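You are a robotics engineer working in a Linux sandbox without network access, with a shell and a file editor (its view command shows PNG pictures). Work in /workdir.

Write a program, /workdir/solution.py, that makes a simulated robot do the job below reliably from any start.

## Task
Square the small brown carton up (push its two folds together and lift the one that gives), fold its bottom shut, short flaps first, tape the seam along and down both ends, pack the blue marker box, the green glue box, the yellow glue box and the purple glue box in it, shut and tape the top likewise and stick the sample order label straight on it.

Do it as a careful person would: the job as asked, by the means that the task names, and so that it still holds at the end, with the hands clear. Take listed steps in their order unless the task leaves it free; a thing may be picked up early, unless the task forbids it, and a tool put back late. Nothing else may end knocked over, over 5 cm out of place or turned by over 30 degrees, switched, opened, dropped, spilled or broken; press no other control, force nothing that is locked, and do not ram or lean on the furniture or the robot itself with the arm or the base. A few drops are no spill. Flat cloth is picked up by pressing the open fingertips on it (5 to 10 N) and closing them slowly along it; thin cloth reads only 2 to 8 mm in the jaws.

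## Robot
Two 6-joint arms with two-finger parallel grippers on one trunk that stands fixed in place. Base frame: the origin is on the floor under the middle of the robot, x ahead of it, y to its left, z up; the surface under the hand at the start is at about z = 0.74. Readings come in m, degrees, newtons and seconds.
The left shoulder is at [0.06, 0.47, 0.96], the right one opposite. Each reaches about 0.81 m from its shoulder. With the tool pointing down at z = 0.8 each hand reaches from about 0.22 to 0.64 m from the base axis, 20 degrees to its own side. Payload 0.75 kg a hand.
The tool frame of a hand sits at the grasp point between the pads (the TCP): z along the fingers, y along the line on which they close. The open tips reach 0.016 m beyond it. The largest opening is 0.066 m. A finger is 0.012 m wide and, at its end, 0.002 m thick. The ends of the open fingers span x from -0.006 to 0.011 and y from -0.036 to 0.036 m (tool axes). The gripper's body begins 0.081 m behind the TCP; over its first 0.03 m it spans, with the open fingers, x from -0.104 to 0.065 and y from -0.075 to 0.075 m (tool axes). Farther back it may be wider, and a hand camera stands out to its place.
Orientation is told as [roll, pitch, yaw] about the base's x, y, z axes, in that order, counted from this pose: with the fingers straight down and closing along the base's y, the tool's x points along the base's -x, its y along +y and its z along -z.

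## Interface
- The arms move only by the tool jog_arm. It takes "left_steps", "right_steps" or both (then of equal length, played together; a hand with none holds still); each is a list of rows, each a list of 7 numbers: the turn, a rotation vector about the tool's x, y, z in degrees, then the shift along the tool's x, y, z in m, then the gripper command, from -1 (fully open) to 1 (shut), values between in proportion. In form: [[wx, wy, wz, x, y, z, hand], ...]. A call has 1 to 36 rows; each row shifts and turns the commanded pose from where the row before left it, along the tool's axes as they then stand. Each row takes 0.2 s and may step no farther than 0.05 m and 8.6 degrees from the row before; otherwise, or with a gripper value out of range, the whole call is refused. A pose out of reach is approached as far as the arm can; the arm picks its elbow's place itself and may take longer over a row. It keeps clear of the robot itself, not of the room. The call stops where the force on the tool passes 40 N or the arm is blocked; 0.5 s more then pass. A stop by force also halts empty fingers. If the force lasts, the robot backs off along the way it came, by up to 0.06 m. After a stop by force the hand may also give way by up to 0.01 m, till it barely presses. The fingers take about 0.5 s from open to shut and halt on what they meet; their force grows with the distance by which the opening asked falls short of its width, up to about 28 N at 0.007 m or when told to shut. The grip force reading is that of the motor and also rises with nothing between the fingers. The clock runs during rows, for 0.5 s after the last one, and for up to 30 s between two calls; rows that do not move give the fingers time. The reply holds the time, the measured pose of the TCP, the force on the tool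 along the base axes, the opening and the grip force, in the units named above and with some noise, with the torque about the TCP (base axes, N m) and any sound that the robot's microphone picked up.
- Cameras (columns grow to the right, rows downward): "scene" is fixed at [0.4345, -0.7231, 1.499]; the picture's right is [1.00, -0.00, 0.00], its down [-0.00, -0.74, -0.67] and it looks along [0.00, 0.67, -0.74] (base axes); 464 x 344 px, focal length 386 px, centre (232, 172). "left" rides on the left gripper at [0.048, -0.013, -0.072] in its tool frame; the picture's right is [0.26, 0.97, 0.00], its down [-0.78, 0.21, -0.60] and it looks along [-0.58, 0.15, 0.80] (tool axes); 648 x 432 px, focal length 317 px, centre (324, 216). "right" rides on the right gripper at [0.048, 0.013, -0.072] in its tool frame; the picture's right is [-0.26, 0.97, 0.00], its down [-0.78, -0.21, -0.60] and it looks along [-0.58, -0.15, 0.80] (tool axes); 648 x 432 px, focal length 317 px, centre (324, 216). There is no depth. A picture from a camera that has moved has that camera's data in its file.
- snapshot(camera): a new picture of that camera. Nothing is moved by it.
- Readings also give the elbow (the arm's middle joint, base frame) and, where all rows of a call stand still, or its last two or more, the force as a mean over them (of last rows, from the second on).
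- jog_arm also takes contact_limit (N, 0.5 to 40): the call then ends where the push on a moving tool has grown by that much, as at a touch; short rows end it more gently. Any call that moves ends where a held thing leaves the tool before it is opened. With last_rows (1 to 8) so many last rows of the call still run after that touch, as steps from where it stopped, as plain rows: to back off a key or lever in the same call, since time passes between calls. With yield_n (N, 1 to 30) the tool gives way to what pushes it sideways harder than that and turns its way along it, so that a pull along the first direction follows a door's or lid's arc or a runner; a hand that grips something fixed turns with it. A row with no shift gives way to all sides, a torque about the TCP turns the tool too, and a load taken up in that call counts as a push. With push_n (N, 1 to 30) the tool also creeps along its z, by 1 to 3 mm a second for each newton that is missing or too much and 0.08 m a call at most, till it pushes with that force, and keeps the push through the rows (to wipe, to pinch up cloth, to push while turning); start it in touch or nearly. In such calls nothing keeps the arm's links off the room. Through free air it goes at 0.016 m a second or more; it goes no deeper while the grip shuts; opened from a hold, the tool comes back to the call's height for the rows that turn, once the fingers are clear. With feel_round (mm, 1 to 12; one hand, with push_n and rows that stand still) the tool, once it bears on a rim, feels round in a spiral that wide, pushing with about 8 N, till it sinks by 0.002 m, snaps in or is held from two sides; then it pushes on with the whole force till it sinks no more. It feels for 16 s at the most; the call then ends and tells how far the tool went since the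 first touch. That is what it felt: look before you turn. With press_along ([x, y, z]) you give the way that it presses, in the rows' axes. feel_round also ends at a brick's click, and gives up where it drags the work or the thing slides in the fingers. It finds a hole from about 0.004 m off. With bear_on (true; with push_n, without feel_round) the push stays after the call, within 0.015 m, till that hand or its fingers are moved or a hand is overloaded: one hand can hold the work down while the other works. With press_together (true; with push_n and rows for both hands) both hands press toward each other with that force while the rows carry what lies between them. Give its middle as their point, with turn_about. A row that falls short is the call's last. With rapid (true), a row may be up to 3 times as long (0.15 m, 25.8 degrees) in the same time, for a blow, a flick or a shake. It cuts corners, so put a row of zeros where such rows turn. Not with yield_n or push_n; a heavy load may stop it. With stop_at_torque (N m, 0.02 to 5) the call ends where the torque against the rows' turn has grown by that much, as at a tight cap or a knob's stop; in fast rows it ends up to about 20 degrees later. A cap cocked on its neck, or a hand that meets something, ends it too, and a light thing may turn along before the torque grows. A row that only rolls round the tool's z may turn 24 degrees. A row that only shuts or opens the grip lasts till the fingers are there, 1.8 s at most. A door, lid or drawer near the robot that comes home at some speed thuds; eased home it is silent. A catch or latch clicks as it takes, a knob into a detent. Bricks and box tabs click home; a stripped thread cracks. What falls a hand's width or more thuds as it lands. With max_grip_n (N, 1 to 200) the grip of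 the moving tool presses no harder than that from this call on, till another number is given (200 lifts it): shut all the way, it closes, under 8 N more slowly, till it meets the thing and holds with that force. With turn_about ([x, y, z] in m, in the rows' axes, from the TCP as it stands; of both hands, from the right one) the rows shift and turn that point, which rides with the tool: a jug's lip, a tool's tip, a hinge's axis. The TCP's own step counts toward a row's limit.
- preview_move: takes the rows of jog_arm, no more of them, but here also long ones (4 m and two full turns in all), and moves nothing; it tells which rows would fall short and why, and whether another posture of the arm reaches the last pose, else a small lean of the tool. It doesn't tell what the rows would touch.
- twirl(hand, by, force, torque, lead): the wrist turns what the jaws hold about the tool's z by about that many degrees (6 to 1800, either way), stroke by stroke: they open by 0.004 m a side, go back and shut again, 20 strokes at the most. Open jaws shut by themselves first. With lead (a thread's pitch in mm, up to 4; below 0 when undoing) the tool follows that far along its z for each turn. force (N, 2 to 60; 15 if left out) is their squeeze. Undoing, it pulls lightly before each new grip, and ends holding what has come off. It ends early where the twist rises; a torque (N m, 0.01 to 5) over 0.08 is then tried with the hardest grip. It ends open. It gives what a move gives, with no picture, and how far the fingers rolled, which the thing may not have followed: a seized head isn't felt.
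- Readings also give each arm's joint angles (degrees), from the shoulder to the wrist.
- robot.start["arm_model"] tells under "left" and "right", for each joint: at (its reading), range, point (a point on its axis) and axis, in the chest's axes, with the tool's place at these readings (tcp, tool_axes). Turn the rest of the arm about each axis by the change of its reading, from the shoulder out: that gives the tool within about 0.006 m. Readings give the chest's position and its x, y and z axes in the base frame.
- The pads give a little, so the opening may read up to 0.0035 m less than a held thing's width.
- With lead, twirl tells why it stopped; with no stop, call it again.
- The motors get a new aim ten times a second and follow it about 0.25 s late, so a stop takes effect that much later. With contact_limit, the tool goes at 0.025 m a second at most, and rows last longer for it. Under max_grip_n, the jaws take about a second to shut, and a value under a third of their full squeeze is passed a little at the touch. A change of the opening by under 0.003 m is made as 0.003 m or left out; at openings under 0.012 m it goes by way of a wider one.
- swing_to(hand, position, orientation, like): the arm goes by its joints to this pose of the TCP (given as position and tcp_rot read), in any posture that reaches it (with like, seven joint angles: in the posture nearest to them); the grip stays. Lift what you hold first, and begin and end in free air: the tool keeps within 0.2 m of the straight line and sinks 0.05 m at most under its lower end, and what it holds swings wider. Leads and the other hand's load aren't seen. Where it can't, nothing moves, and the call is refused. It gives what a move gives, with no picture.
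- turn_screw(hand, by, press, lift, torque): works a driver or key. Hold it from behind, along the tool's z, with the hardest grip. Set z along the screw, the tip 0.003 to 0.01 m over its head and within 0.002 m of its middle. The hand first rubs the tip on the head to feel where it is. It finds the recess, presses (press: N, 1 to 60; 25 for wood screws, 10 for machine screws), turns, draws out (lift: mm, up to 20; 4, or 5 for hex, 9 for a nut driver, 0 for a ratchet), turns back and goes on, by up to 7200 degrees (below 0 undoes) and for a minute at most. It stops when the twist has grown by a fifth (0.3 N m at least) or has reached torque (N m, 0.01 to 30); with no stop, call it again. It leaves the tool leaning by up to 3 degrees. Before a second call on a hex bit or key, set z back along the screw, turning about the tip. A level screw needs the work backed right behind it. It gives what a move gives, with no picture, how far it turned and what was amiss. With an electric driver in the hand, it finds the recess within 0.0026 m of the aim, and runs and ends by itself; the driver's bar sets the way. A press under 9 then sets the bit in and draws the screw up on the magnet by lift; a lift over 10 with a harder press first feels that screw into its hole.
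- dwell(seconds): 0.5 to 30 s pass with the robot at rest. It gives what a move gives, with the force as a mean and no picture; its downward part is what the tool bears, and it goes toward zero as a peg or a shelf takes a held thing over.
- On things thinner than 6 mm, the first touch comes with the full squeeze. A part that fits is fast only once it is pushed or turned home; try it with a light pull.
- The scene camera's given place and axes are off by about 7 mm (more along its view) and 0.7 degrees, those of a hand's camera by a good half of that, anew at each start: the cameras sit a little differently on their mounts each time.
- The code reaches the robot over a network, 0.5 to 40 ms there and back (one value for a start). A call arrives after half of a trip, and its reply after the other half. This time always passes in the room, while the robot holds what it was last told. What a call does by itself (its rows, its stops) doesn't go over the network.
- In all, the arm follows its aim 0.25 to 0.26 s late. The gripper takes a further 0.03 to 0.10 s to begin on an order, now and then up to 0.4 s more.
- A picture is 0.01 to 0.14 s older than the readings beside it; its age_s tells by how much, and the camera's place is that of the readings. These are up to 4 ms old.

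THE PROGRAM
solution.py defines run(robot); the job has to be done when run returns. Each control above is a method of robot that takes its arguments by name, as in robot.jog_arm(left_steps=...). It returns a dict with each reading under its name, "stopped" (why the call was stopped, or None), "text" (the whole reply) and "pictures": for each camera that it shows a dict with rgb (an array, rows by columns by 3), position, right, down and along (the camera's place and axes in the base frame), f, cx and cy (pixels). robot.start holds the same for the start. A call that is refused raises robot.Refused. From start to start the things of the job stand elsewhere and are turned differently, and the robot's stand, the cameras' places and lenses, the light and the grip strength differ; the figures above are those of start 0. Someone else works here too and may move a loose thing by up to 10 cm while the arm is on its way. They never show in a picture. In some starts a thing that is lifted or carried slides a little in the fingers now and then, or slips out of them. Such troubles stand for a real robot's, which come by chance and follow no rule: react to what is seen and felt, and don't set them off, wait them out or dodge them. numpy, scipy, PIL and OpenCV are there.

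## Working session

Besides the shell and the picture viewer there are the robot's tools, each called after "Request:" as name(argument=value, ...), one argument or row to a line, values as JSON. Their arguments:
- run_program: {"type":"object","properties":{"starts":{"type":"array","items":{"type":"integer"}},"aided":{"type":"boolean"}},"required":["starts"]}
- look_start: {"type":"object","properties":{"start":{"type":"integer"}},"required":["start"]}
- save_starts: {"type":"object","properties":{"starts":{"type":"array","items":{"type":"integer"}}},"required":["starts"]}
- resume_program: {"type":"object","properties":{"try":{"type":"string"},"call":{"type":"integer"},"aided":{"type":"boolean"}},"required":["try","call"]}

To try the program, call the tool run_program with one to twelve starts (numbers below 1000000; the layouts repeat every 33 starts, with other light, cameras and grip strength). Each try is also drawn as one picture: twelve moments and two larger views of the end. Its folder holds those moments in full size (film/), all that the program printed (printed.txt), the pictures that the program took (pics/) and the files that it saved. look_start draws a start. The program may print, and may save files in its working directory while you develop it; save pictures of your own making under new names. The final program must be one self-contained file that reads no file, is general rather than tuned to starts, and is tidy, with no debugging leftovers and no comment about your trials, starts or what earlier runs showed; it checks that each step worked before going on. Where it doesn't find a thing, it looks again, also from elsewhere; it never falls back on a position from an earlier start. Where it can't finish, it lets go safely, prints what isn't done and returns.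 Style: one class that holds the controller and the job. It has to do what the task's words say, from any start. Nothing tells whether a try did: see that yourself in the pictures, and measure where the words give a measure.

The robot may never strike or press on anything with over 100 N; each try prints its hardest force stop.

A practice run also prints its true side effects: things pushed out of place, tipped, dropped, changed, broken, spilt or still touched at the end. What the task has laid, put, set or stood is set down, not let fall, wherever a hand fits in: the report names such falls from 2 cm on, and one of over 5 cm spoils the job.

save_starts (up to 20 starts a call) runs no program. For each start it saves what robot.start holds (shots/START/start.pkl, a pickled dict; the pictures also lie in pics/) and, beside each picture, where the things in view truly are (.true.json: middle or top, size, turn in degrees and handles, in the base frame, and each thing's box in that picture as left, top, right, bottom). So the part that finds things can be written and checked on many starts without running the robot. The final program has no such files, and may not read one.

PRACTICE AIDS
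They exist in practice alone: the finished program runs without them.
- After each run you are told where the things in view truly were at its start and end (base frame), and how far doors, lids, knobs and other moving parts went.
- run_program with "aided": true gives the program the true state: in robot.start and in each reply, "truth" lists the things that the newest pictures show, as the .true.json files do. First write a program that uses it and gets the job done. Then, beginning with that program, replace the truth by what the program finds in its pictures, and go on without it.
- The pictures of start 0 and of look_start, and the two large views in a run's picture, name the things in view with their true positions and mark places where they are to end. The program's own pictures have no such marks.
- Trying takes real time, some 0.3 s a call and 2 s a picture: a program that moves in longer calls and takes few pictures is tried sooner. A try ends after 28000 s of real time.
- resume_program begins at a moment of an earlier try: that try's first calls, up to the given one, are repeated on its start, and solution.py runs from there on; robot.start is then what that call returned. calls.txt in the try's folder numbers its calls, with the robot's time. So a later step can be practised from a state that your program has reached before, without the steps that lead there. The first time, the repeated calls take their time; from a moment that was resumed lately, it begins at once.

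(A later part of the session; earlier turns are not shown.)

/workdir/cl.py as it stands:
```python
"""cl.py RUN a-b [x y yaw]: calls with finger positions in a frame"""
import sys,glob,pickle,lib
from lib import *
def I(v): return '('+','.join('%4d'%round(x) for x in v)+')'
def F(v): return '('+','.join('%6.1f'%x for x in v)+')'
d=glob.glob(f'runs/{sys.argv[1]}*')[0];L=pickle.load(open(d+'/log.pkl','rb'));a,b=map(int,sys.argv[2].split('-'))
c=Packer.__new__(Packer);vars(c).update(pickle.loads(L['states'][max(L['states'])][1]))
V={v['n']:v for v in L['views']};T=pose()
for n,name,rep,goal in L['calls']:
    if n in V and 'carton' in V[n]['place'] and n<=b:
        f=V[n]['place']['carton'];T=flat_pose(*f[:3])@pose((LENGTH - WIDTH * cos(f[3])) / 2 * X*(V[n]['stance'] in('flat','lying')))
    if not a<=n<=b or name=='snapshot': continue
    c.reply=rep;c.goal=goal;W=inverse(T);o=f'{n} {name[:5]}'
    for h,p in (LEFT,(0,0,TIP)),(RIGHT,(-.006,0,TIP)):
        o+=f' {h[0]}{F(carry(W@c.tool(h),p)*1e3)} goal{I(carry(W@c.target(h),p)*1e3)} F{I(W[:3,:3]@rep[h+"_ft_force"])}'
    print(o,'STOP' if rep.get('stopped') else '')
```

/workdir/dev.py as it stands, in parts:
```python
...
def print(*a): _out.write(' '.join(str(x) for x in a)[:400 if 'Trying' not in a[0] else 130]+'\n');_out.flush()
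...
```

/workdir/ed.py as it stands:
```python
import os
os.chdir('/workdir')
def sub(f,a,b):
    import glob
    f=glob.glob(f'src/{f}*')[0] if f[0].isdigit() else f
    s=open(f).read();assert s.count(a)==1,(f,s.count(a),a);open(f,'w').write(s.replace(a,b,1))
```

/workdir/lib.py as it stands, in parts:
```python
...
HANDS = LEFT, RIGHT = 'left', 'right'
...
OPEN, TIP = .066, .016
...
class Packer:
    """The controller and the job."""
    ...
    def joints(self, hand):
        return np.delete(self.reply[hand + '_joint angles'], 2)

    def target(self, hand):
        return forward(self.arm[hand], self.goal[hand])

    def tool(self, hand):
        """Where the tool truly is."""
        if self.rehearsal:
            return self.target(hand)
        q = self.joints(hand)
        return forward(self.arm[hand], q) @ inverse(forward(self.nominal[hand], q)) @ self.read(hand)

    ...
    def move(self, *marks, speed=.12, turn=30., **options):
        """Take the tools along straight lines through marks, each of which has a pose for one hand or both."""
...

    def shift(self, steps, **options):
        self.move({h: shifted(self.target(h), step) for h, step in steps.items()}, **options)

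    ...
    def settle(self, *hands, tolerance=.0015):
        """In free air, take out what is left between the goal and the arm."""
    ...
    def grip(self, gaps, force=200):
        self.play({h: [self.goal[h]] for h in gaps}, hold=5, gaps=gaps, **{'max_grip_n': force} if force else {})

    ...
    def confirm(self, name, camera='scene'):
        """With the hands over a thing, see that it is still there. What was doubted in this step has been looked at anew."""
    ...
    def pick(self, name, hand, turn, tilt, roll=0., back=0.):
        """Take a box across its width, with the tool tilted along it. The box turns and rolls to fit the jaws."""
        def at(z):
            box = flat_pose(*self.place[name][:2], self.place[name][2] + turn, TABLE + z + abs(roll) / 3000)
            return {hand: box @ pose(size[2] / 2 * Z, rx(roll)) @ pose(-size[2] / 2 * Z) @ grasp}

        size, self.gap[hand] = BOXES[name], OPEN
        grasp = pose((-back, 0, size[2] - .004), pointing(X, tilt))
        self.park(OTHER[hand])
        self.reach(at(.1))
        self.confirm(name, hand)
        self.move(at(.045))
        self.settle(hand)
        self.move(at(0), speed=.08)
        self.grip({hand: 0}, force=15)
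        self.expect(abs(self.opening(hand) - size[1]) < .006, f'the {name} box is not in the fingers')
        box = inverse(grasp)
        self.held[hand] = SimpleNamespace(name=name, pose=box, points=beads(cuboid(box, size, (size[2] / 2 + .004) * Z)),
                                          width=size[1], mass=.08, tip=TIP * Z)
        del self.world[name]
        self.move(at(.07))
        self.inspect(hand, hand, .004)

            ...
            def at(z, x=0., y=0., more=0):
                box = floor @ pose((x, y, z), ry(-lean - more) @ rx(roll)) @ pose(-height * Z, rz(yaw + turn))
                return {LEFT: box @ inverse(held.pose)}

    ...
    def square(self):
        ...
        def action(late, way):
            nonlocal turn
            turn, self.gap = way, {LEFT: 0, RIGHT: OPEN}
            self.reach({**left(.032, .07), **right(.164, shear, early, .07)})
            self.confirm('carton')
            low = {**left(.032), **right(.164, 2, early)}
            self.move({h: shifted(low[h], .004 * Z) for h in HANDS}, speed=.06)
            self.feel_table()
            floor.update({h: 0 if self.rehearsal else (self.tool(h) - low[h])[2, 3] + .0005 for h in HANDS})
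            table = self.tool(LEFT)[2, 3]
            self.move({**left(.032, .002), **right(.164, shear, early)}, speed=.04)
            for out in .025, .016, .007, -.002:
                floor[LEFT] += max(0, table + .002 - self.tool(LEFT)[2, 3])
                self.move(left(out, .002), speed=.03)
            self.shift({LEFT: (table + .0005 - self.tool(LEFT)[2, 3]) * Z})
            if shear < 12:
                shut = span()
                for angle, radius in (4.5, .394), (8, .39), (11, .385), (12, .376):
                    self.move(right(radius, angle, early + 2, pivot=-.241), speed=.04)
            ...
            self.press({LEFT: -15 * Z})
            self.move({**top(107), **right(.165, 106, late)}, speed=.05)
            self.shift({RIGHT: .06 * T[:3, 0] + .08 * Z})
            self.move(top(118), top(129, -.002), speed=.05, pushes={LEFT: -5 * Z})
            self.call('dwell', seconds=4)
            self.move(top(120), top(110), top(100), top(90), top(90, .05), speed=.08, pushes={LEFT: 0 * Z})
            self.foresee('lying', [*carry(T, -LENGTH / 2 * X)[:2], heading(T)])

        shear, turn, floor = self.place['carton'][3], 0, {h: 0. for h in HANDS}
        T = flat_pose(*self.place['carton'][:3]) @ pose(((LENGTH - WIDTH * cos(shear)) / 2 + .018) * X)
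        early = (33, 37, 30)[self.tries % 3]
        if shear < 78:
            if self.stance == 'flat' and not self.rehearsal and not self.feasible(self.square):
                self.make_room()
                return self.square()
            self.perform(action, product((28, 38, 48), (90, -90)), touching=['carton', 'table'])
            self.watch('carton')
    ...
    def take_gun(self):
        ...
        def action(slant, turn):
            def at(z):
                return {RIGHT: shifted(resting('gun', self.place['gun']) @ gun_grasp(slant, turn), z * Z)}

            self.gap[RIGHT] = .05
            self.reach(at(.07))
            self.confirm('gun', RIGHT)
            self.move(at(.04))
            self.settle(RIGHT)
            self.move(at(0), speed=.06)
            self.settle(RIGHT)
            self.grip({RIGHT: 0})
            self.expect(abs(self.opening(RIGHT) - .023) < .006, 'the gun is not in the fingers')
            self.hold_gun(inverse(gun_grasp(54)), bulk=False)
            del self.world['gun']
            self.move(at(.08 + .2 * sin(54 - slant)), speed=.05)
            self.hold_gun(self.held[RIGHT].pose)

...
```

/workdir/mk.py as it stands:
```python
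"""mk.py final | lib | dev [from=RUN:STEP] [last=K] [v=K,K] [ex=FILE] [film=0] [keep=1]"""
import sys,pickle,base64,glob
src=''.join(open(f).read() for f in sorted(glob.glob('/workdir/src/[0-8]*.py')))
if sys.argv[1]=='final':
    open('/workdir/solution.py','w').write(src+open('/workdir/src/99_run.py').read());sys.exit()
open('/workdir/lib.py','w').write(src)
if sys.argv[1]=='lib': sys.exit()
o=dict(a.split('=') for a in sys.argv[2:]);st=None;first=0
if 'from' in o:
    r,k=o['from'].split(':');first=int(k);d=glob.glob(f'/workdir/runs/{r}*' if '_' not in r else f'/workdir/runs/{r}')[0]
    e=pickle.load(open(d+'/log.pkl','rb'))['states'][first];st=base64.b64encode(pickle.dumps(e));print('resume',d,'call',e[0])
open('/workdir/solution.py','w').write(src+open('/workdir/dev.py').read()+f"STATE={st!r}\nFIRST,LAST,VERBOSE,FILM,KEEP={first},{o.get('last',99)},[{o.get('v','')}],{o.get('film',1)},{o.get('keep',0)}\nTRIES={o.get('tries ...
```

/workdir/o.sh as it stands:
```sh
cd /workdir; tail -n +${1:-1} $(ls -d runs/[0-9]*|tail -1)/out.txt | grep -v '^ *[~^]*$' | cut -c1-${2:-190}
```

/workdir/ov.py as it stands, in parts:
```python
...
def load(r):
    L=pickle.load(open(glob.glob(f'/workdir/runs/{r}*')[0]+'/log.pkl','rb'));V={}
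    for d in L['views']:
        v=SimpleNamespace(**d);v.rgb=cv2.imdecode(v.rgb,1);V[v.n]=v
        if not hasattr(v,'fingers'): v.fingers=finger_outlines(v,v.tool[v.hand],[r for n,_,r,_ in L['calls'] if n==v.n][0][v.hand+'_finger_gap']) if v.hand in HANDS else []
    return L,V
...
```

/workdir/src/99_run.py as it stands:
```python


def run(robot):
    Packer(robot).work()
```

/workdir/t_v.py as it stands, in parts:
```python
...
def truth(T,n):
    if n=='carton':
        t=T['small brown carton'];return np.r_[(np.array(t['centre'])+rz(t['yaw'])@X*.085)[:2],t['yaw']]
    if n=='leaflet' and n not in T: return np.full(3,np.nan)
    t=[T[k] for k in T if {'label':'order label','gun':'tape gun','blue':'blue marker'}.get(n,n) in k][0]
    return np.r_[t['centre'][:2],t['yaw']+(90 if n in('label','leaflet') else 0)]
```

Request:
resume_program(
  try="090_start101",
  call=94,
  aided=true,
)

```text
start 101: the program ran to its end; ended at 310 s after 77 calls; force stops 3, the hardest at 53 N; side effects: none; picture: runs/091_start101/film.png
truly, at the start (base frame, m): small brown carton middle [0.332, 0.065, 0.742], turned -77.0 degrees; blue marker box middle [0.548, 0.364, 0.76], turned -89.0 degrees; small brown carton inside top [0.289, 0.055, 0.828], turned -77.0 degrees; green glue box middle [0.429, 0.447, 0.761], turned 91.0 degrees; yellow glue box middle [0.38, 0.304, 0.754], turned -9.0 degrees; purple glue box middle [0.313, 0.492, 0.754], turned 174.0 degrees; sample order label middle [0.379, -0.294, 0.815], turned -98.0 degrees; small brown carton left wall middle [0.324, 0.099, 0.749], turned to 2.0 degrees (shut 90.0, open 0.0); small brown carton back wall middle [0.371, -0.1, 0.752], turned to 178.0 degrees (shut 90.0, open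 0.0); small brown carton front top flap middle [0.423, 0.087, 0.742], turned to 0.0 degrees (shut 90.0, open 0.0); small brown carton left top flap middle [0.411, 0.12, 0.749], turned to 0.0 degrees (shut 90.0, open 0.0); small brown carton back top flap middle [0.462, -0.079, 0.752], turned to 0.0 degrees (shut 90.0, open 0.0); small brown carton front bottom flap middle [0.241, 0.043, 0.742], turned to 0.0 degrees (shut 90.0, open 0.0); small brown carton left bottom flap middle [0.236, 0.078, 0.749], turned to 0.0 degrees (shut 90.0, open 0.0); small brown carton back bottom flap middle [0.28, -0.122, 0.752], turned to 0.0 degrees (shut 90.0, open 0.0); label feeder middle [0.404, -0.297, 0.777], turned -98.0 degrees
truly, at the end (base frame, m): small brown carton middle [0.367, 0.175, 0.742], turned -73.0 degrees; blue marker box middle [0.548, 0.364, 0.76], turned -89.0 degrees; small brown carton inside top [0.325, 0.161, 0.828], turned -73.0 degrees; green glue box middle [0.429, 0.447, 0.761], turned 91.0 degrees; yellow glue box middle [0.441, 0.569, 0.754], turned 1.0 degrees; purple glue box middle [0.297, 0.565, 0.754], turned -180.0 degrees; sample order label middle [0.379, -0.294, 0.815], turned -98.0 degrees; label feeder middle [0.404, -0.297, 0.777], turned -98.0 degrees; blue tape gun middle [0.416, -0.467, 0.769], turned -9.0 degrees; small brown carton left top flap middle [0.443, 0.235, 0.749], turned to 0.0 degrees (shut 90.0, open 0.0); small brown carton left wall middle [0.357, 0.208, 0.749], turned to 2.0 degrees (shut 90.0, open 0.0)
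truly, parts that move: small brown carton left wall turns from 90 (shut) to 0 (open) degrees: 2 at the start, 2 to 2 on the way, 2 at the end; small brown carton back wall turns from 90 (shut) to 0 (open) degrees: 178 at the start, 178 to 178 on the way, 178 at the end; small brown carton front top flap turns from 90 (shut) to 0 (open) degrees: 0 at the start, 0 to 0 on the way, -0 at the end; small brown carton left top flap turns from 90 (shut) to 0 (open) degrees: 0 at the start, 0 to 0 on the way, 0 at the end; small brown carton back top flap turns from 90 (shut) to 0 (open) degrees: 0 at the start, 0 to 0 on the way, 0 at the end; small brown carton front bottom flap turns from 90 (shut) to 0 (open) degrees: 0 at the start, 0 to 0 on the way, 0 at the end; small brown carton left bottom flap turns from 90 (shut) to 0 (open) degrees: 0 at the start, 0 to 0 on the way, 0 at the end; small brown carton back bottom flap turns from 90 (shut) to 0 (open) degrees: 0 at the start, 0 to 0 on the way, 0 at the end
```

```bash
cd /workdir && ./o.sh | cut -c1-130; python3 cl.py 091 98-112 | cut -c1-130;  python3 cl.py 091 135-171 | grep -B7 STOP | cut -c1-64
```

```text
== 2 square the carton up n94 t206
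  do action [28, -90] [0, 0]
  conf 97 carton (-2,-1,0) 99 1
STOP 106 stopped in row 4 (left hand): the force on the tool passed its limit at 53 N (the readings are from after the 
Trying to square the carton up: stopped in row 4 (left hand): the force on the tool passed its limit at 53 N (the readings are fro
  see 119 carton  (392,90,-73,2,0,0,0,0) moved(0,1,0) err(0,-4,0) 0.95 341
  do action [28, -90] [0, 0]
  conf 123 carton (-2,-1,0) 98 0
STOP 132 stopped in row 4 (left hand): the force on the tool passed its limit at 46 N (the readings are from after the 
Trying to square the carton up: stopped in row 4 (left hand): the force on the tool passed its limit at 46 N (the readings are fro
  see 146 carton  (392,90,-73,2,0,0,0,0) moved(0,0,0) err(1,-4,0) 0.94 327
  do action [28, -90] [0, 0]
  conf 150 carton (-2,-1,1) 97 0
STOP 159 stopped in row 4 (left hand): the force on the tool passed its limit at 48 N (the readings are from after the 
Trying to square the carton up: stopped in row 4 (left hand): the force on the tool passed its limit at 48 N (the readings are fro
[167] end B(367,175,742) y-73 t0 
Not done: square the carton up; stand it on its top; fold the short bottom flaps; fold the long bottom flaps; tape the bottom; put
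time 310.4 calls 171
98 jog_a l(-258.1,   0.3,  23.7) goal(-256,   0,  25) F(  -1,  -2,   3) r( 181.2,   1.5,  12.6) goal( 182,   0,  13) F(   1,  -1, 
99 jog_a l(-257.7,   0.4,  21.8) goal(-256,   0,  23) F(  -1,  -2,   3) r( 180.8,   2.7,  11.9) goal( 182,   0,  11) F(   1,   0, 
100 jog_a l(-257.6,   0.3,  20.2) goal(-256,   0,  21) F(   0,  -2,   4) r( 181.0,   1.7,   9.4) goal( 182,   0,   9) F(   1,  -2,
101 jog_a l(-257.7,   0.1,  18.3) goal(-256,   0,  19) F(  -1,  -2,   3) r( 180.9,   1.8,   8.9) goal( 182,   0,   7) F(   3,  -7,
102 jog_a l(-256.6,  -0.5,  16.7) goal(-256,   0,  17) F(  -1,  -2,   3) r( 180.8,   1.8,   9.0) goal( 182,   0,   5) F(   5,  -5,
103 jog_a l(-256.9,  -0.6,  14.4) goal(-256,   0,  15) F(  -1,  -2,   3) r( 180.9,   1.8,   9.0) goal( 182,   0,   5) F(   4,  -5,
104 jog_a l(-257.3,  -1.0,  12.3) goal(-256,   0,  13) F(  -1,  -1,   3) r( 180.9,   1.9,   9.0) goal( 182,   0,   5) F(   4,  -6,
105 jog_a l(-257.4,  -2.0,   9.4) goal(-256,   0,  11) F(  -1,  -2,   4) r( 180.6,   1.7,   8.8) goal( 182,   0,   5) F(   4,  -6,
106 jog_a l(-257.2,  -0.7,   1.3) goal(-256,   0,  -8) F(  -6,  -2,  10) r( 181.7,   1.1,   8.3) goal( 182,   0,   9) F(   1,  -3,
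107 jog_a l(-251.0,  -1.1,   8.2) goal(-257,  -1,   1) F(   6,  -4,  14) r( 181.5,   1.3,   8.6) goal( 182,   1,   8) F(   1,   0,
108 jog_a l(-250.9,  -1.1,   8.2) goal(-257,  -1,   1) F(   5,  -4,  14) r( 181.5,   1.4,   8.6) goal( 182,   1,   8) F(   0,  -1,
109 jog_a l(-272.4,  -2.7,  28.7) goal(-271,  -1,  30) F(   0,   3,  -5) r( 181.5,   1.5,   8.6) goal( 182,   1,   8) F(   0,  -1,
110 jog_a l(-272.7,  -1.0,  68.1) goal(-271,  -1,  70) F(   1,   4,  -4) r( 181.5,   1.5,   8.6) goal( 182,   1,   8) F(   0,  -1,
111 jog_a l(-272.8,  -1.4,  68.1) goal(-271,  -1,  70) F(   0,   3,  -4) r( 193.9,  -0.8,  35.9) goal( 193,   1,  40) F(  -1,   6,
112 jog_a l(-273.1,  -1.5,  68.2) goal(-271,  -1,  70) F(   1,   3,  -4) r( 192.9,   1.0,  76.7) goal( 193,   1,  80) F(  -1,   0,
152 jog_a l(-257.7,  -0.7,  21.0) goal(-256,   0,  23) F(   0,  
153 jog_a l(-257.5,  -0.1,  19.3) goal(-256,   0,  21) F(  -2,  
154 jog_a l(-257.1,   0.4,  17.8) goal(-256,   0,  19) F(  -2,  
155 jog_a l(-257.5,   0.0,  15.2) goal(-256,   0,  17) F(  -1,  
156 jog_a l(-257.6,  -0.4,  13.0) goal(-256,   0,  15) F(   0,  
157 jog_a l(-257.6,  -0.3,  11.5) goal(-256,   0,  13) F(  -1,  
158 jog_a l(-257.5,   0.7,   9.7) goal(-256,   0,  11) F(  -1,  
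159 jog_a l(-256.2,   0.3,   1.6) goal(-256,   0,  -8) F(  -3,  
```

```bash
cd /workdir && python3 - <<'E'
from ed import *
sub('50', """            nonlocal turn
            turn, self.gap = way, {LEFT: 0, RIGHT: OPEN}
""", """            nonlocal turn, floor
            turn, floor, self.gap = way, {h: 0. for h in HANDS}, {LEFT: 0, RIGHT: OPEN}
""")
sub('50', """            floor.update({h: 0 if self.rehearsal else (self.tool(h) - low[h])[2, 3] + .0005 for h in HANDS})
            table = self.tool(LEFT)[2, 3]
""", """            floor, table = {h: (self.tool(h) - low[h])[2, 3] + .0005 for h in HANDS}, self.tool(LEFT)[2, 3]
""")
sub('50', "self.place['carton'][3], 0, {h: 0. for h in HANDS}", "self.place['carton'][3], None, None")
E
python3 mk.py dev from=090_start101:2 last=2
```

```text
resume /workdir/runs/090_start101 call 94
```

Request:
resume_program(
  try="090_start101",
  call=94,
  aided=true,
)

```text
start 101: the program ran to its end; ended at 261 s after 32 calls; force stops 0; side effects: none; picture: runs/092_start101/film.png
truly, at the start (base frame, m): small brown carton middle [0.332, 0.065, 0.742], turned -77.0 degrees; blue marker box middle [0.548, 0.364, 0.76], turned -89.0 degrees; small brown carton inside top [0.289, 0.055, 0.828], turned -77.0 degrees; green glue box middle [0.429, 0.447, 0.761], turned 91.0 degrees; yellow glue box middle [0.38, 0.304, 0.754], turned -9.0 degrees; purple glue box middle [0.313, 0.492, 0.754], turned 174.0 degrees; sample order label middle [0.379, -0.294, 0.815], turned -98.0 degrees; small brown carton left wall middle [0.324, 0.099, 0.749], turned to 2.0 degrees (shut 90.0, open 0.0); small brown carton back wall middle [0.371, -0.1, 0.752], turned to 178.0 degrees (shut 90.0, open 0.0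); small brown carton front top flap middle [0.423, 0.087, 0.742], turned to 0.0 degrees (shut 90.0, open 0.0); small brown carton left top flap middle [0.411, 0.12, 0.749], turned to 0.0 degrees (shut 90.0, open 0.0); small brown carton back top flap middle [0.462, -0.079, 0.752], turned to 0.0 degrees (shut 90.0, open 0.0); small brown carton front bottom flap middle [0.241, 0.043, 0.742], turned to 0.0 degrees (shut 90.0, open 0.0); small brown carton left bottom flap middle [0.236, 0.078, 0.749], turned to 0.0 degrees (shut 90.0, open 0.0); small brown carton back bottom flap middle [0.28, -0.122, 0.752], turned to 0.0 degrees (shut 90.0, open 0.0); label feeder middle [0.404, -0.297, 0.777], turned -98.0 degrees
truly, at the end (base frame, m): small brown carton middle [0.381, 0.148, 0.742], turned -70.0 degrees; blue marker box middle [0.548, 0.364, 0.76], turned -89.0 degrees; green glue box middle [0.429, 0.447, 0.761], turned 91.0 degrees; yellow glue box middle [0.441, 0.569, 0.754], turned 1.0 degrees; purple glue box middle [0.297, 0.565, 0.754], turned -180.0 degrees; sample order label middle [0.379, -0.294, 0.815], turned -98.0 degrees; small brown carton back bottom flap middle [0.297, 0.103, 0.915], turned to 0.0 degrees (shut 90.0, open 0.0); small brown carton back wall middle [0.385, 0.135, 0.915], turned to 94.7 degrees (shut 90.0, open 0.0); small brown carton right bottom flap middle [0.339, -0.004, 0.828], turned to -0.0 degrees (shut 90.0, open 0.0); small brown carton left wall middle [0.342, 0.256, 0.829], turned to 85.3 degrees (shut 90.0, open 0.0); small brown carton left bottom flap middle [0.258, 0.226, 0.829], turned to 0.0 degrees (shut 90.0, open 0.0); small brown carton right wall middle [0.424, 0.026, 0.828], turned to 85.3 degrees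 (shut 90.0, open 0.0); small brown carton left top flap middle [0.427, 0.286, 0.829], turned to 0.0 degrees (shut 90.0, open 0.0); small brown carton back top flap middle [0.474, 0.166, 0.915], turned to 0.0 degrees (shut 90.0, open 0.0); small brown carton right top flap middle [0.509, 0.056, 0.828], turned to -0.0 degrees (shut 90.0, open 0.0); small brown carton front bottom flap middle [0.292, 0.116, 0.743], turned to 1.2 degrees (shut 90.0, open 0.0)
truly, parts that move: small brown carton left wall turns from 90 (shut) to 0 (open) degrees: 2 at the start, 2 to 133.3 on the way, 85.3 at the end; small brown carton back wall turns from 90 (shut) to 0 (open) degrees: 178 at the start, 46.7 to 178 on the way, 94.7 at the end; small brown carton front top flap turns from 90 (shut) to 0 (open) degrees: 0 at the start, 0 to 0 on the way, 0 at the end; small brown carton left top flap turns from 90 (shut) to 0 (open) degrees: 0 at the start, 0 to 0 on the way, 0 at the end; small brown carton back top flap turns from 90 (shut) to 0 (open) degrees: 0 at the start, 0 to 0 on the way, 0 at the end; small brown carton front bottom flap turns from 90 (shut) to 0 (open) degrees: 0 at the start, 0 to 1.4 on the way, 1.2 at the end; small brown carton left bottom flap turns from 90 (shut) to 0 (open) degrees: 0 at the start, 0 to 0 on the way, 0 at the end; small brown carton back bottom flap turns from 90 (shut) to 0 (open) degrees: 0 at the start, 0 to 0 on the way, 0 at the end
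```

```bash
cd /workdir && ./o.sh | cut -c1-130; python3 cl.py 092 98-114 | cut -c1-134
```

```text
== 2 square the carton up n94 t206
  do action [28, -90] [0, 0]
  conf 97 carton (-2,0,0) 98 0
  see 124 carton  (384,136,-71,85,2,2,0,-2) moved(11,-17,2) err(1,-5,-1) 0.98 375
[126] end B(381,148,742) y-70 t0 LW85 
time 260.6 calls 126
98 jog_a l(-257.6,  -0.2,   3.3) goal(-256,   0,   5) F(   0,  -2,   4) r( 180.8,  -0.8,  11.8) goal( 182,   0,  13) F(   1,  -5,   1)
99 jog_a l(-257.7,   0.1,   1.5) goal(-256,   0,   3) F(   0,  -1,   3) r( 180.6,   0.4,  10.9) goal( 182,   0,  11) F(   1,  -3,   4)
100 jog_a l(-257.6,   0.1,   1.0) goal(-256,   0,   1) F(  -6,  -3,  10) r( 180.9,  -0.3,   8.3) goal( 182,   0,   9) F(   1,  -6,   4
101 jog_a l(-257.4,   0.4,   0.8) goal(-256,   0,  -1) F(  -9,  -5,  15) r( 180.7,  -0.0,   8.3) goal( 182,   0,   7) F(   4,  -8,   7
102 jog_a l(-257.3,  -0.7,   2.4) goal(-256,   0,   3) F(   1,   2,  -6) r( 180.8,  -0.2,   8.6) goal( 182,   0,   9) F(  -1,   5,  -2
103 jog_a l(-249.3,   0.7,   3.9) goal(-249,   0,   4) F(  -1,   0,  -1) r( 180.8,  -0.3,   8.7) goal( 182,   0,   9) F(  -1,   5,  -2
104 jog_a l(-241.5,  -2.7,   1.1) goal(-240,   0,   4) F(  -1,  -3,   3) r( 180.8,  -0.4,   8.7) goal( 182,   0,   9) F(   0,   4,  -3
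105 jog_a l(-232.0,  -1.3,   2.9) goal(-231,   0,   5) F(  -1,  -1,  -2) r( 181.1,  -0.4,   9.0) goal( 182,   0,   9) F(  -2,   5,  -1
106 jog_a l(-224.3,  -1.2,   3.2) goal(-222,   0,   5) F(  -6,  -3,   6) r( 182.2,  -0.1,   9.0) goal( 182,   0,   9) F(   1,   5,  -2
107 jog_a l(-223.1,  -0.4,   3.2) goal(-222,   0,   3) F(  -7,  -4,  12) r( 183.4,   0.2,   9.0) goal( 182,   0,   9) F(   1,   4,  -2
108 jog_a l(-223.0,  -0.3,   3.2) goal(-222,   0,   3) F(  -9,  -4,  12) r( 181.8,   1.1,  27.1) goal( 170,   0,  34) F(   7,  -1,  -3
109 jog_a l(-223.1,  -0.2,   3.3) goal(-222,   0,   3) F( -11,  -3,  12) r( 178.6,   4.1,  51.7) goal( 163,   0,  57) F(   9,   0,  -2
110 jog_a l(-223.0,  -0.1,   3.2) goal(-222,   0,   3) F(  -9,  -3,  12) r( 169.4,   3.5,  72.3) goal( 155,   0,  76) F(   9,   0,  -1
111 jog_a l(-223.9,  -0.6,   0.8) goal(-222,   0,   3) F(  -9,  -3,  10) r(   4.6,   3.3, 177.7) goal(   4,   0, 162) F(   5,  -6,   7
112 jog_a l(-223.9,  -0.4,   0.8) goal(-222,   0,   3) F( -10,  -3,   6) r(   0.7,   5.3, 177.4) goal(  -1,   0, 159) F(   9,  -8,  10
113 jog_a l(-185.9,  -2.8, 211.4) goal(-186,   0, 212) F(  -4,  -3,  -1) r(  -9.8,   4.4, 176.5) goal(  -7,   0, 158) F(   3,  -3,  10
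114 jog_a l(-184.7,   0.0, 175.7) goal(-186,   0, 172) F(   0,   2,  15) r(  -8.6,   5.4, 176.1) goal(  -7,   0, 158) F(   3,   0,   8
```

```bash
cd /workdir && python3 mk.py dev from=090_start104:10 tries=5
```

```text
resume /workdir/runs/090_start104 call 249
```

Request:
resume_program(
  try="090_start104",
  call=249,
  aided=true,
)

```text
start 104: the program ran to its end; ended at 954 s after 233 calls; force stops 1, the hardest at 55 N; side effects: none; picture: runs/093_start104/film.png
truly, at the start (base frame, m): small brown carton middle [0.344, 0.073, 0.742], turned -75.0 degrees; blue marker box middle [0.618, 0.383, 0.76], turned 100.0 degrees; small brown carton inside top [0.301, 0.062, 0.828], turned -75.0 degrees; green glue box middle [0.552, 0.028, 0.761], turned -62.0 degrees; yellow glue box middle [0.323, 0.302, 0.754], turned -103.0 degrees; purple glue box middle [0.266, 0.462, 0.754], turned 16.0 degrees; sample order label middle [0.385, -0.283, 0.815], turned -86.0 degrees; small brown carton back bottom flap middle [0.297, -0.115, 0.752], turned to 0.0 degrees (shut 90.0, open 0.0); small brown carton left top flap middle [0.422, 0.13, 0.749], turned to 0.0 degrees (shut 90.0, open 0.0); small brown carton front bottom flap middle [0.254, 0.049, 0.742], turned to 0.0 degrees (shut 90.0, open 0.0); small brown carton back wall middle [0.387, -0.091, 0.752], turned to 178.0 degrees (shut 90.0, open 0.0); small brown carton left bottom flap middle [0.248, 0.084, 0.749], turned to 0.0 degrees (shut 90.0, open 0.0); small brown carton left wall middle [0.335, 0.107, 0.749], turned to 2.0 degrees (shut 90.0, open 0.0); small brown carton front top flap middle [0.435, 0.097, 0.742], turned to 0.0 degrees (shut 90.0, open 0.0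); small brown carton back top flap middle [0.478, -0.067, 0.752], turned to 0.0 degrees (shut 90.0, open 0.0); small brown carton right top flap middle [0.483, -0.102, 0.745], turned to -0.0 degrees (shut 90.0, open 0.0)
truly, at the end (base frame, m): small brown carton middle [0.338, -0.134, 0.792], turned 158.0 degrees; sample order label middle [0.353, -0.092, 0.845], turned -112.0 degrees; label feeder middle [0.411, -0.281, 0.777], turned -86.0 degrees; blue tape gun middle [0.487, -0.475, 0.769], turned 16.0 degrees; small brown carton front top flap middle [0.354, -0.094, 0.843], turned to 90.6 degrees (shut 90.0, open 0.0)
truly, parts that move: small brown carton back bottom flap turns from 90 (shut) to 0 (open) degrees: 0 at the start, 0 to 90.6 on the way, 90.2 at the end; small brown carton left top flap turns from 90 (shut) to 0 (open) degrees: 0 at the start, -41.7 to 172 on the way, 103.7 at the end; small brown carton front bottom flap turns from 90 (shut) to 0 (open) degrees: 0 at the start, -0.9 to 90.6 on the way, 90.2 at the end; small brown carton back wall turns from 90 (shut) to 0 (open) degrees: 178 at the start, 46.9 to 178 on the way, 92.3 at the end; small brown carton left bottom flap turns from 90 (shut) to 0 (open) degrees: 0 at the start, -0.6 to 172 on the way, 89.8 at the end; small brown carton left wall turns from 90 (shut) to 0 (open) degrees: 2 at the start, 2 to 133.1 on the way, 87.7 at the end; small brown carton front top flap turns from 90 (shut) to 0 (open) degrees: 0 at the start, -40.8 to 90.6 on the way, 90.6 at the end; small brown carton back top flap turns from 90 (shut) to 0 (open) degrees: 0 at the start, -42.5 to 90.6 on the way, 90.5 at the end
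```

```bash
cd /workdir && ./o.sh | cut -c1-150
```

```text
== 10 pack the yellow box n249 t497
  do pick [0, 0, 0] [0]
  conf 252 yellow (-4,0,0) 90 0
STOP 256 stopped in row 4 (left hand): the force on the tool passed its limit at 55 N (the readings are from after the 
Trying to pack the yellow box: stopped in row 4 (left hand): the force on the tool passed its limit at 55 N (the readings are from
  see 269 yellow  (306,588,0) moved(10,29,0) err(-5,1,1) 0.73 67 0.73 66 upright 5
  do pick [180, 0, -10] [1]
  conf 273 yellow (0,0,-1) 84 0
  inspect 278 (0,0,5,0,1,0) 0.93 102 doubt (15,4,10,5,15,4)
  do lower [0, 0] [0]
  conf 281 carton (-2,-3,1) 48 8
  do shove [0, 0] [0]
  conf 292 carton (-1,6,0) 104 22
  inside y(6,59,31,0,4)
[293] end B(347,-53,792) y155 t90 BB90 BT-22 FT-20 LT-21 LW88 RB99 RT-20 
== 11 pack the purple box n293 t586
  do pick [180, 22, -10] [0]
  conf 295 purple (1,0,0) 68 0
  inspect 301 (0,0,4,0,-1,0) 0.92 101 doubt (10,4,9,5,10,4)
  do lower [0, 0] [0]
  conf 303 carton (0,-6,1) 53 5
  conf 309 carton (0,-1,0) 108 5
  inside y(6,58,29,0,6) p(29,-29,22,-89,10)
[310] end B(347,-53,792) y155 t90 BB90 BT-22 FT-20 LT-21 LW88 RB98 RT-20 
== 12 pack the green box n310 t623
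  do pick [0, 22, 0] [0]
  conf 312 green (-1,2,0) 62 0
  inspect 317 (-3,0,-1,0,0,0) 0.99 107 doubt (9,4,9,5,11,4)
  do lower [0, 0] [0]
  conf 319 carton (0,-6,1) 50 4
  conf 326 carton (5,-3,0) 101 0
  inside y(6,58,24,0,2) p(33,-29,22,-89,9) g(-18,-29,29,-88,12)
[327] end B(349,-55,792) y155 t90 BB90 BT-22 FT-20 LT-21 LW88 RB92 RT-20 
== 13 pack the blue box n327 t660
  do pick [0, 22, 0] [0]
  conf 329 blue (1,1,0) 66 0
  inspect 334 (-2,0,-1,0,-1,0) 0.99 104 doubt (33,4,18,5,9,4)
  do lower [0, 0] [0]
  conf 336 carton (-3,-5,1) 54 5
  conf 345 carton (0,0,0) 98 0
  inside y(6,58,22,0,0) p(34,-28,21,-89,7) g(-20,-29,27,-88,7) b(-7,-7,67,-89,7)
[346] end B(349,-55,792) y155 t90 BB90 BT-22 FB90 FT-20 LT-21 LW88 RB90 RT-20 
== 14 fold the short top flaps n346 t696
  do action [0, 18] [0, 0]
  conf 349 carton (-2,-3,0) 88 8
  see 359 carton  (370,-51,-21,91,-20,100,-21,100) moved(0,-1,-1) err(2,1,0) 0.95 343
[361] end B(339,-134,792) y159 t90 BT-22 FT-20 LB90 LT104 LW88 RB90 RT104 
== 15 fold the long top flaps n361 t724
  do action [48] [0, 0]
  conf 364 carton (0,0,1) 89 0
  see 372 carton  (371,-51,-21,91,55,100,57,100) moved(1,0,0) err(2,1,0) 0.97 365
[374] end B(340,-134,792) y159 t90 BT52 FT52 LT104 LW88 RT104 
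== 16 tape the top n374 t746
  do action [50, 0] [0]
  conf 377 gun (4,2,-1) 247 75
  do stroke [] [0, 0]
  inspect 385 (0,0,0,0,2,0) 0.71 126 doubt (4,1,4,5,4,5)
  conf 386 carton (0,0,0) 116 5
    394 heard: rip
    395 heard: rip
    398 heard: rip
    399 heard: rip, rip
    404 heard: rip, rip, rip, rip
    408 heard: rip
    409 heard: rip
    411 heard: snap
  see 415 carton  (370,-51,-21,90,87,100,87,100) moved(-1,0,0) err(2,1,0) 0.99 185
[417] end B(339,-134,792) y159 t90 BT91 FT91 LT104 LW88 RT104 
== 17 put the gun back n417 t837
  do action [50, 0, 0] [0]
  conf 425 gun (11,3,0) 234 73
[426] end B(339,-134,792) y159 t90 FT91 LT104 LW88 
== 18 stick the label on n426 t856
  see 428 label  (389,-281,5) moved(0,-1,0) err(4,2,1) 0.93 51
  do action [1, 38, 0] [0]
  conf 432 label (-1,-1,0) 35 0
  do lay_label [] [0, 0]
  conf 444 carton (-2,1,0) 93 47
  inspect 445 (0,0,0,2,2,0) 0.90 84 doubt (13,6,11,9,12,5)
  conf 459 carton (-1,1,0) 159 2
  label (2,-2,0) 0.99 84
[460] end B(339,-134,792) y159 t90 BT90 FT91 LT104 LW88 RT104 
== 19 rub the label down n460 t921
  do action [] [0]
  conf 462 carton (0,-2,1) 71 0
[480] end B(338,-134,792) y158 t90 BT90 FT91 LT104 LW88 RT104 
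== 20 take the hands away n480 t949
[482] end B(338,-134,792) y158 t90 FT91 
The carton is packed, taped and labelled.
time 954.2 calls 482
```

```bash
cd /workdir && python3 - <<'E'
from ov import *
np.set_printoptions(precision=3,suppress=True,linewidth=200)
L,V=load('093');c=Packer.__new__(Packer);vars(c).update(pickle.loads(L['states'][10][1]))
print(c.place['yellow'])
for n,name,rep,goal in L['calls']:
    if 250<=n<=260:
        c.reply=rep;c.goal=goal;print(n,name,c.tool(LEFT)[:3,3],c.target(LEFT)[:3,3],rep['left_ft_force'],rep['left_finger_gap'],goal[LEFT].round(0),c.joints(LEFT).round(0))
for n in 252,269,273:
    print(n,[(t['centre'],t['yaw']) for k,t in V[n].truth.items() if 'yellow' in k])
E
python3 ov.py 093 252:yellow,273:yellow 2 .8; grep -n "see\|do \|conf" runs/090_start104/out.txt | head -20
```

```text
[0.3  0.56 0.  ]
250 jog_arm [0.324 0.219 1.104] [0.322 0.218 1.103] [2.9, -2.2, 0.0] 0.0658 [ 38.  -8.  93.  11.  81. -50.] [ 38.  -8.  93.  11.  81. -50.]
251 jog_arm [0.302 0.562 0.863] [0.3   0.56  0.864] [0.3, -1.0, 2.5] 0.0658 [-20.  -5. 136.   0.  48. -22.] [-21.  -4. 136.   0.  48. -22.]
252 snapshot [0.302 0.562 0.863] [0.3   0.56  0.864] [0.3, -1.0, 2.5] 0.0658 [-20.  -5. 136.   0.  48. -22.] [-21.  -4. 136.   0.  48. -22.]
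253 jog_arm [0.295 0.561 0.807] [0.296 0.56  0.809] [1.0, 0.0, 3.1] 0.0658 [-21.   5. 140.   0.  35. -22.] [-21.   5. 140.   0.  34. -22.]
254 jog_arm [0.296 0.559 0.807] [0.296 0.56  0.809] [2.0, 1.6, -4.3] 0.0658 [-21.   5. 140.   0.  35. -22.] [-20.   5. 140.   0.  34. -22.]
255 jog_arm [0.296 0.559 0.809] [0.296 0.56  0.809] [2.7, 1.6, -3.7] 0.0658 [-21.   5. 140.   0.  35. -22.] [-20.   5. 140.   0.  35. -22.]
256 jog_arm [0.297 0.56  0.783] [0.296 0.56  0.764] [-0.4, -1.0, 7.6] 0.0655 [-21.  14. 141.   0.  24. -22.] [-20.  10. 141.  -0.  28. -20.]
257 jog_arm [0.297 0.559 0.784] [0.298 0.56  0.783] [1.7, 0.4, -1.5] 0.0658 [-20.  10. 141.  -0.  28. -20.] [-20.  10. 141.   0.  28. -21.]
258 jog_arm [0.297 0.559 0.784] [0.298 0.56  0.783] [1.3, -0.1, -0.9] 0.0658 [-20.  10. 141.  -0.  28. -20.] [-20.  10. 141.   0.  28. -21.]
259 jog_arm [0.296 0.559 0.82 ] [0.298 0.56  0.818] [-0.8, 0.5, -4.6] 0.0658 [-20.   3. 140.  -0.  36. -20.] [-20.   2. 140.   0.  37. -21.]
260 jog_arm [0.296 0.559 0.86 ] [0.298 0.56  0.858] [-0.7, 0.3, -3.7] 0.0658 [-20.  -4. 138.  -0.  46. -20.] [-20.  -5. 138.   0.  46. -22.]
252 [([0.301, 0.558, 0.754], 180.0)]
269 [([0.311, 0.587, 0.754], 179.0)]
273 [([0.311, 0.587, 0.754], 179.0)]
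4:  do carry_off ['left', 0, 10, 0, 0] [0]
5:  conf 42 yellow (0,0,0) 81 0
7:  do land [0.3, 0.56, 0] [0]
8:  do carry_off ['left', 0, 25, 0, 0] [0]
9:  conf 55 green (0,0,0) 51 0
11:  do land [0.4, 0.56, -90] [0]
12:  do slide [-0.04, 0] [0, 0]
13:  conf 70 carton (1,0,-1) 80 19
14:  see 78 carton  (468,49,-72,2,0,0,0,0) moved(-2,-1,0) err(0,2,0) 0.98 354
17:  do action [38, -90] [0, 0]
18:  conf 83 carton (1,0,0) 67 2
19:  see 108 carton  (453,94,-73,85,0,1,1,-1) moved(6,-18,-1) err(0,2,1) 0.87 313
22:  do action [0.025, 27, 0.365, 0] [0, 0]
23:  conf 113 carton (0,0,0) 117 0
24:  see 125 carton  (365,-2,-90,90,2,4,1,-1) moved(0,-2,0) err(0,1,0) 0.82 353 0.73 339 upended 19
27:  do action [0, 18] [0, 0]
28:  conf 130 carton (4,-1,-2) 95 1
29:  see 140 carton  (371,-46,-20,89,-4,100,4,100) moved(1,4,0) err(2,4,0) 0.81 235 0.81 245 upended 11
32:  do action [48] [0, 0]
33:  conf 145 carton (0,0,1) 95 0
```

View /workdir/v/a.png

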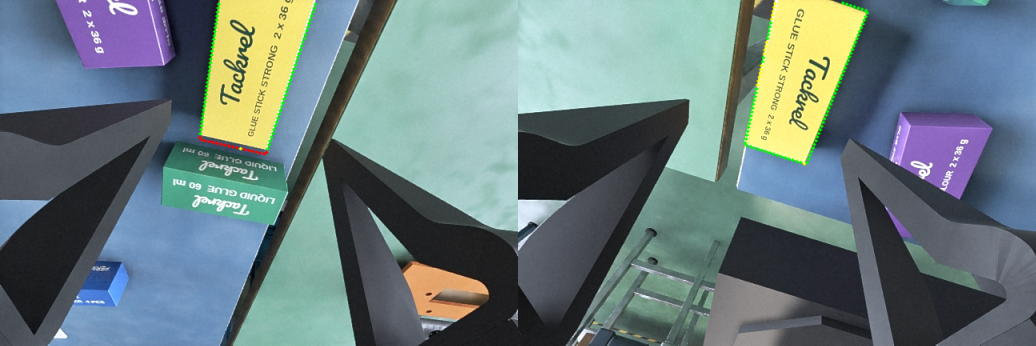

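```bash
cd /workdir && python3 - <<'E'
from ed import *
sub('40', """        self.settle(hand)
        self.move(at(0), speed=.08)
        self.grip({hand: 0}, force=15)""", """        self.settle(hand)
        self.confirm(name, hand)
        self.probe(at(0))
        self.grip({hand: 0}, force=15)""")
sub('60', """            self.settle(RIGHT)
            self.move(at(0), speed=.06)
""", """            self.settle(RIGHT)
            self.confirm('gun', RIGHT)
            self.probe(at(0))
""")
sub('10', """    def shift(self, steps, **options):""", '''    def probe(self, mark):
        """A slow move that should touch nothing, and stops if it does."""
        self.move(mark, speed=.025, contact_limit=min(16 + 4 * self.tries, 40))

    def shift(self, steps, **options):''')
E
python3 mk.py dev tries=4
```

```text
(no output)
```

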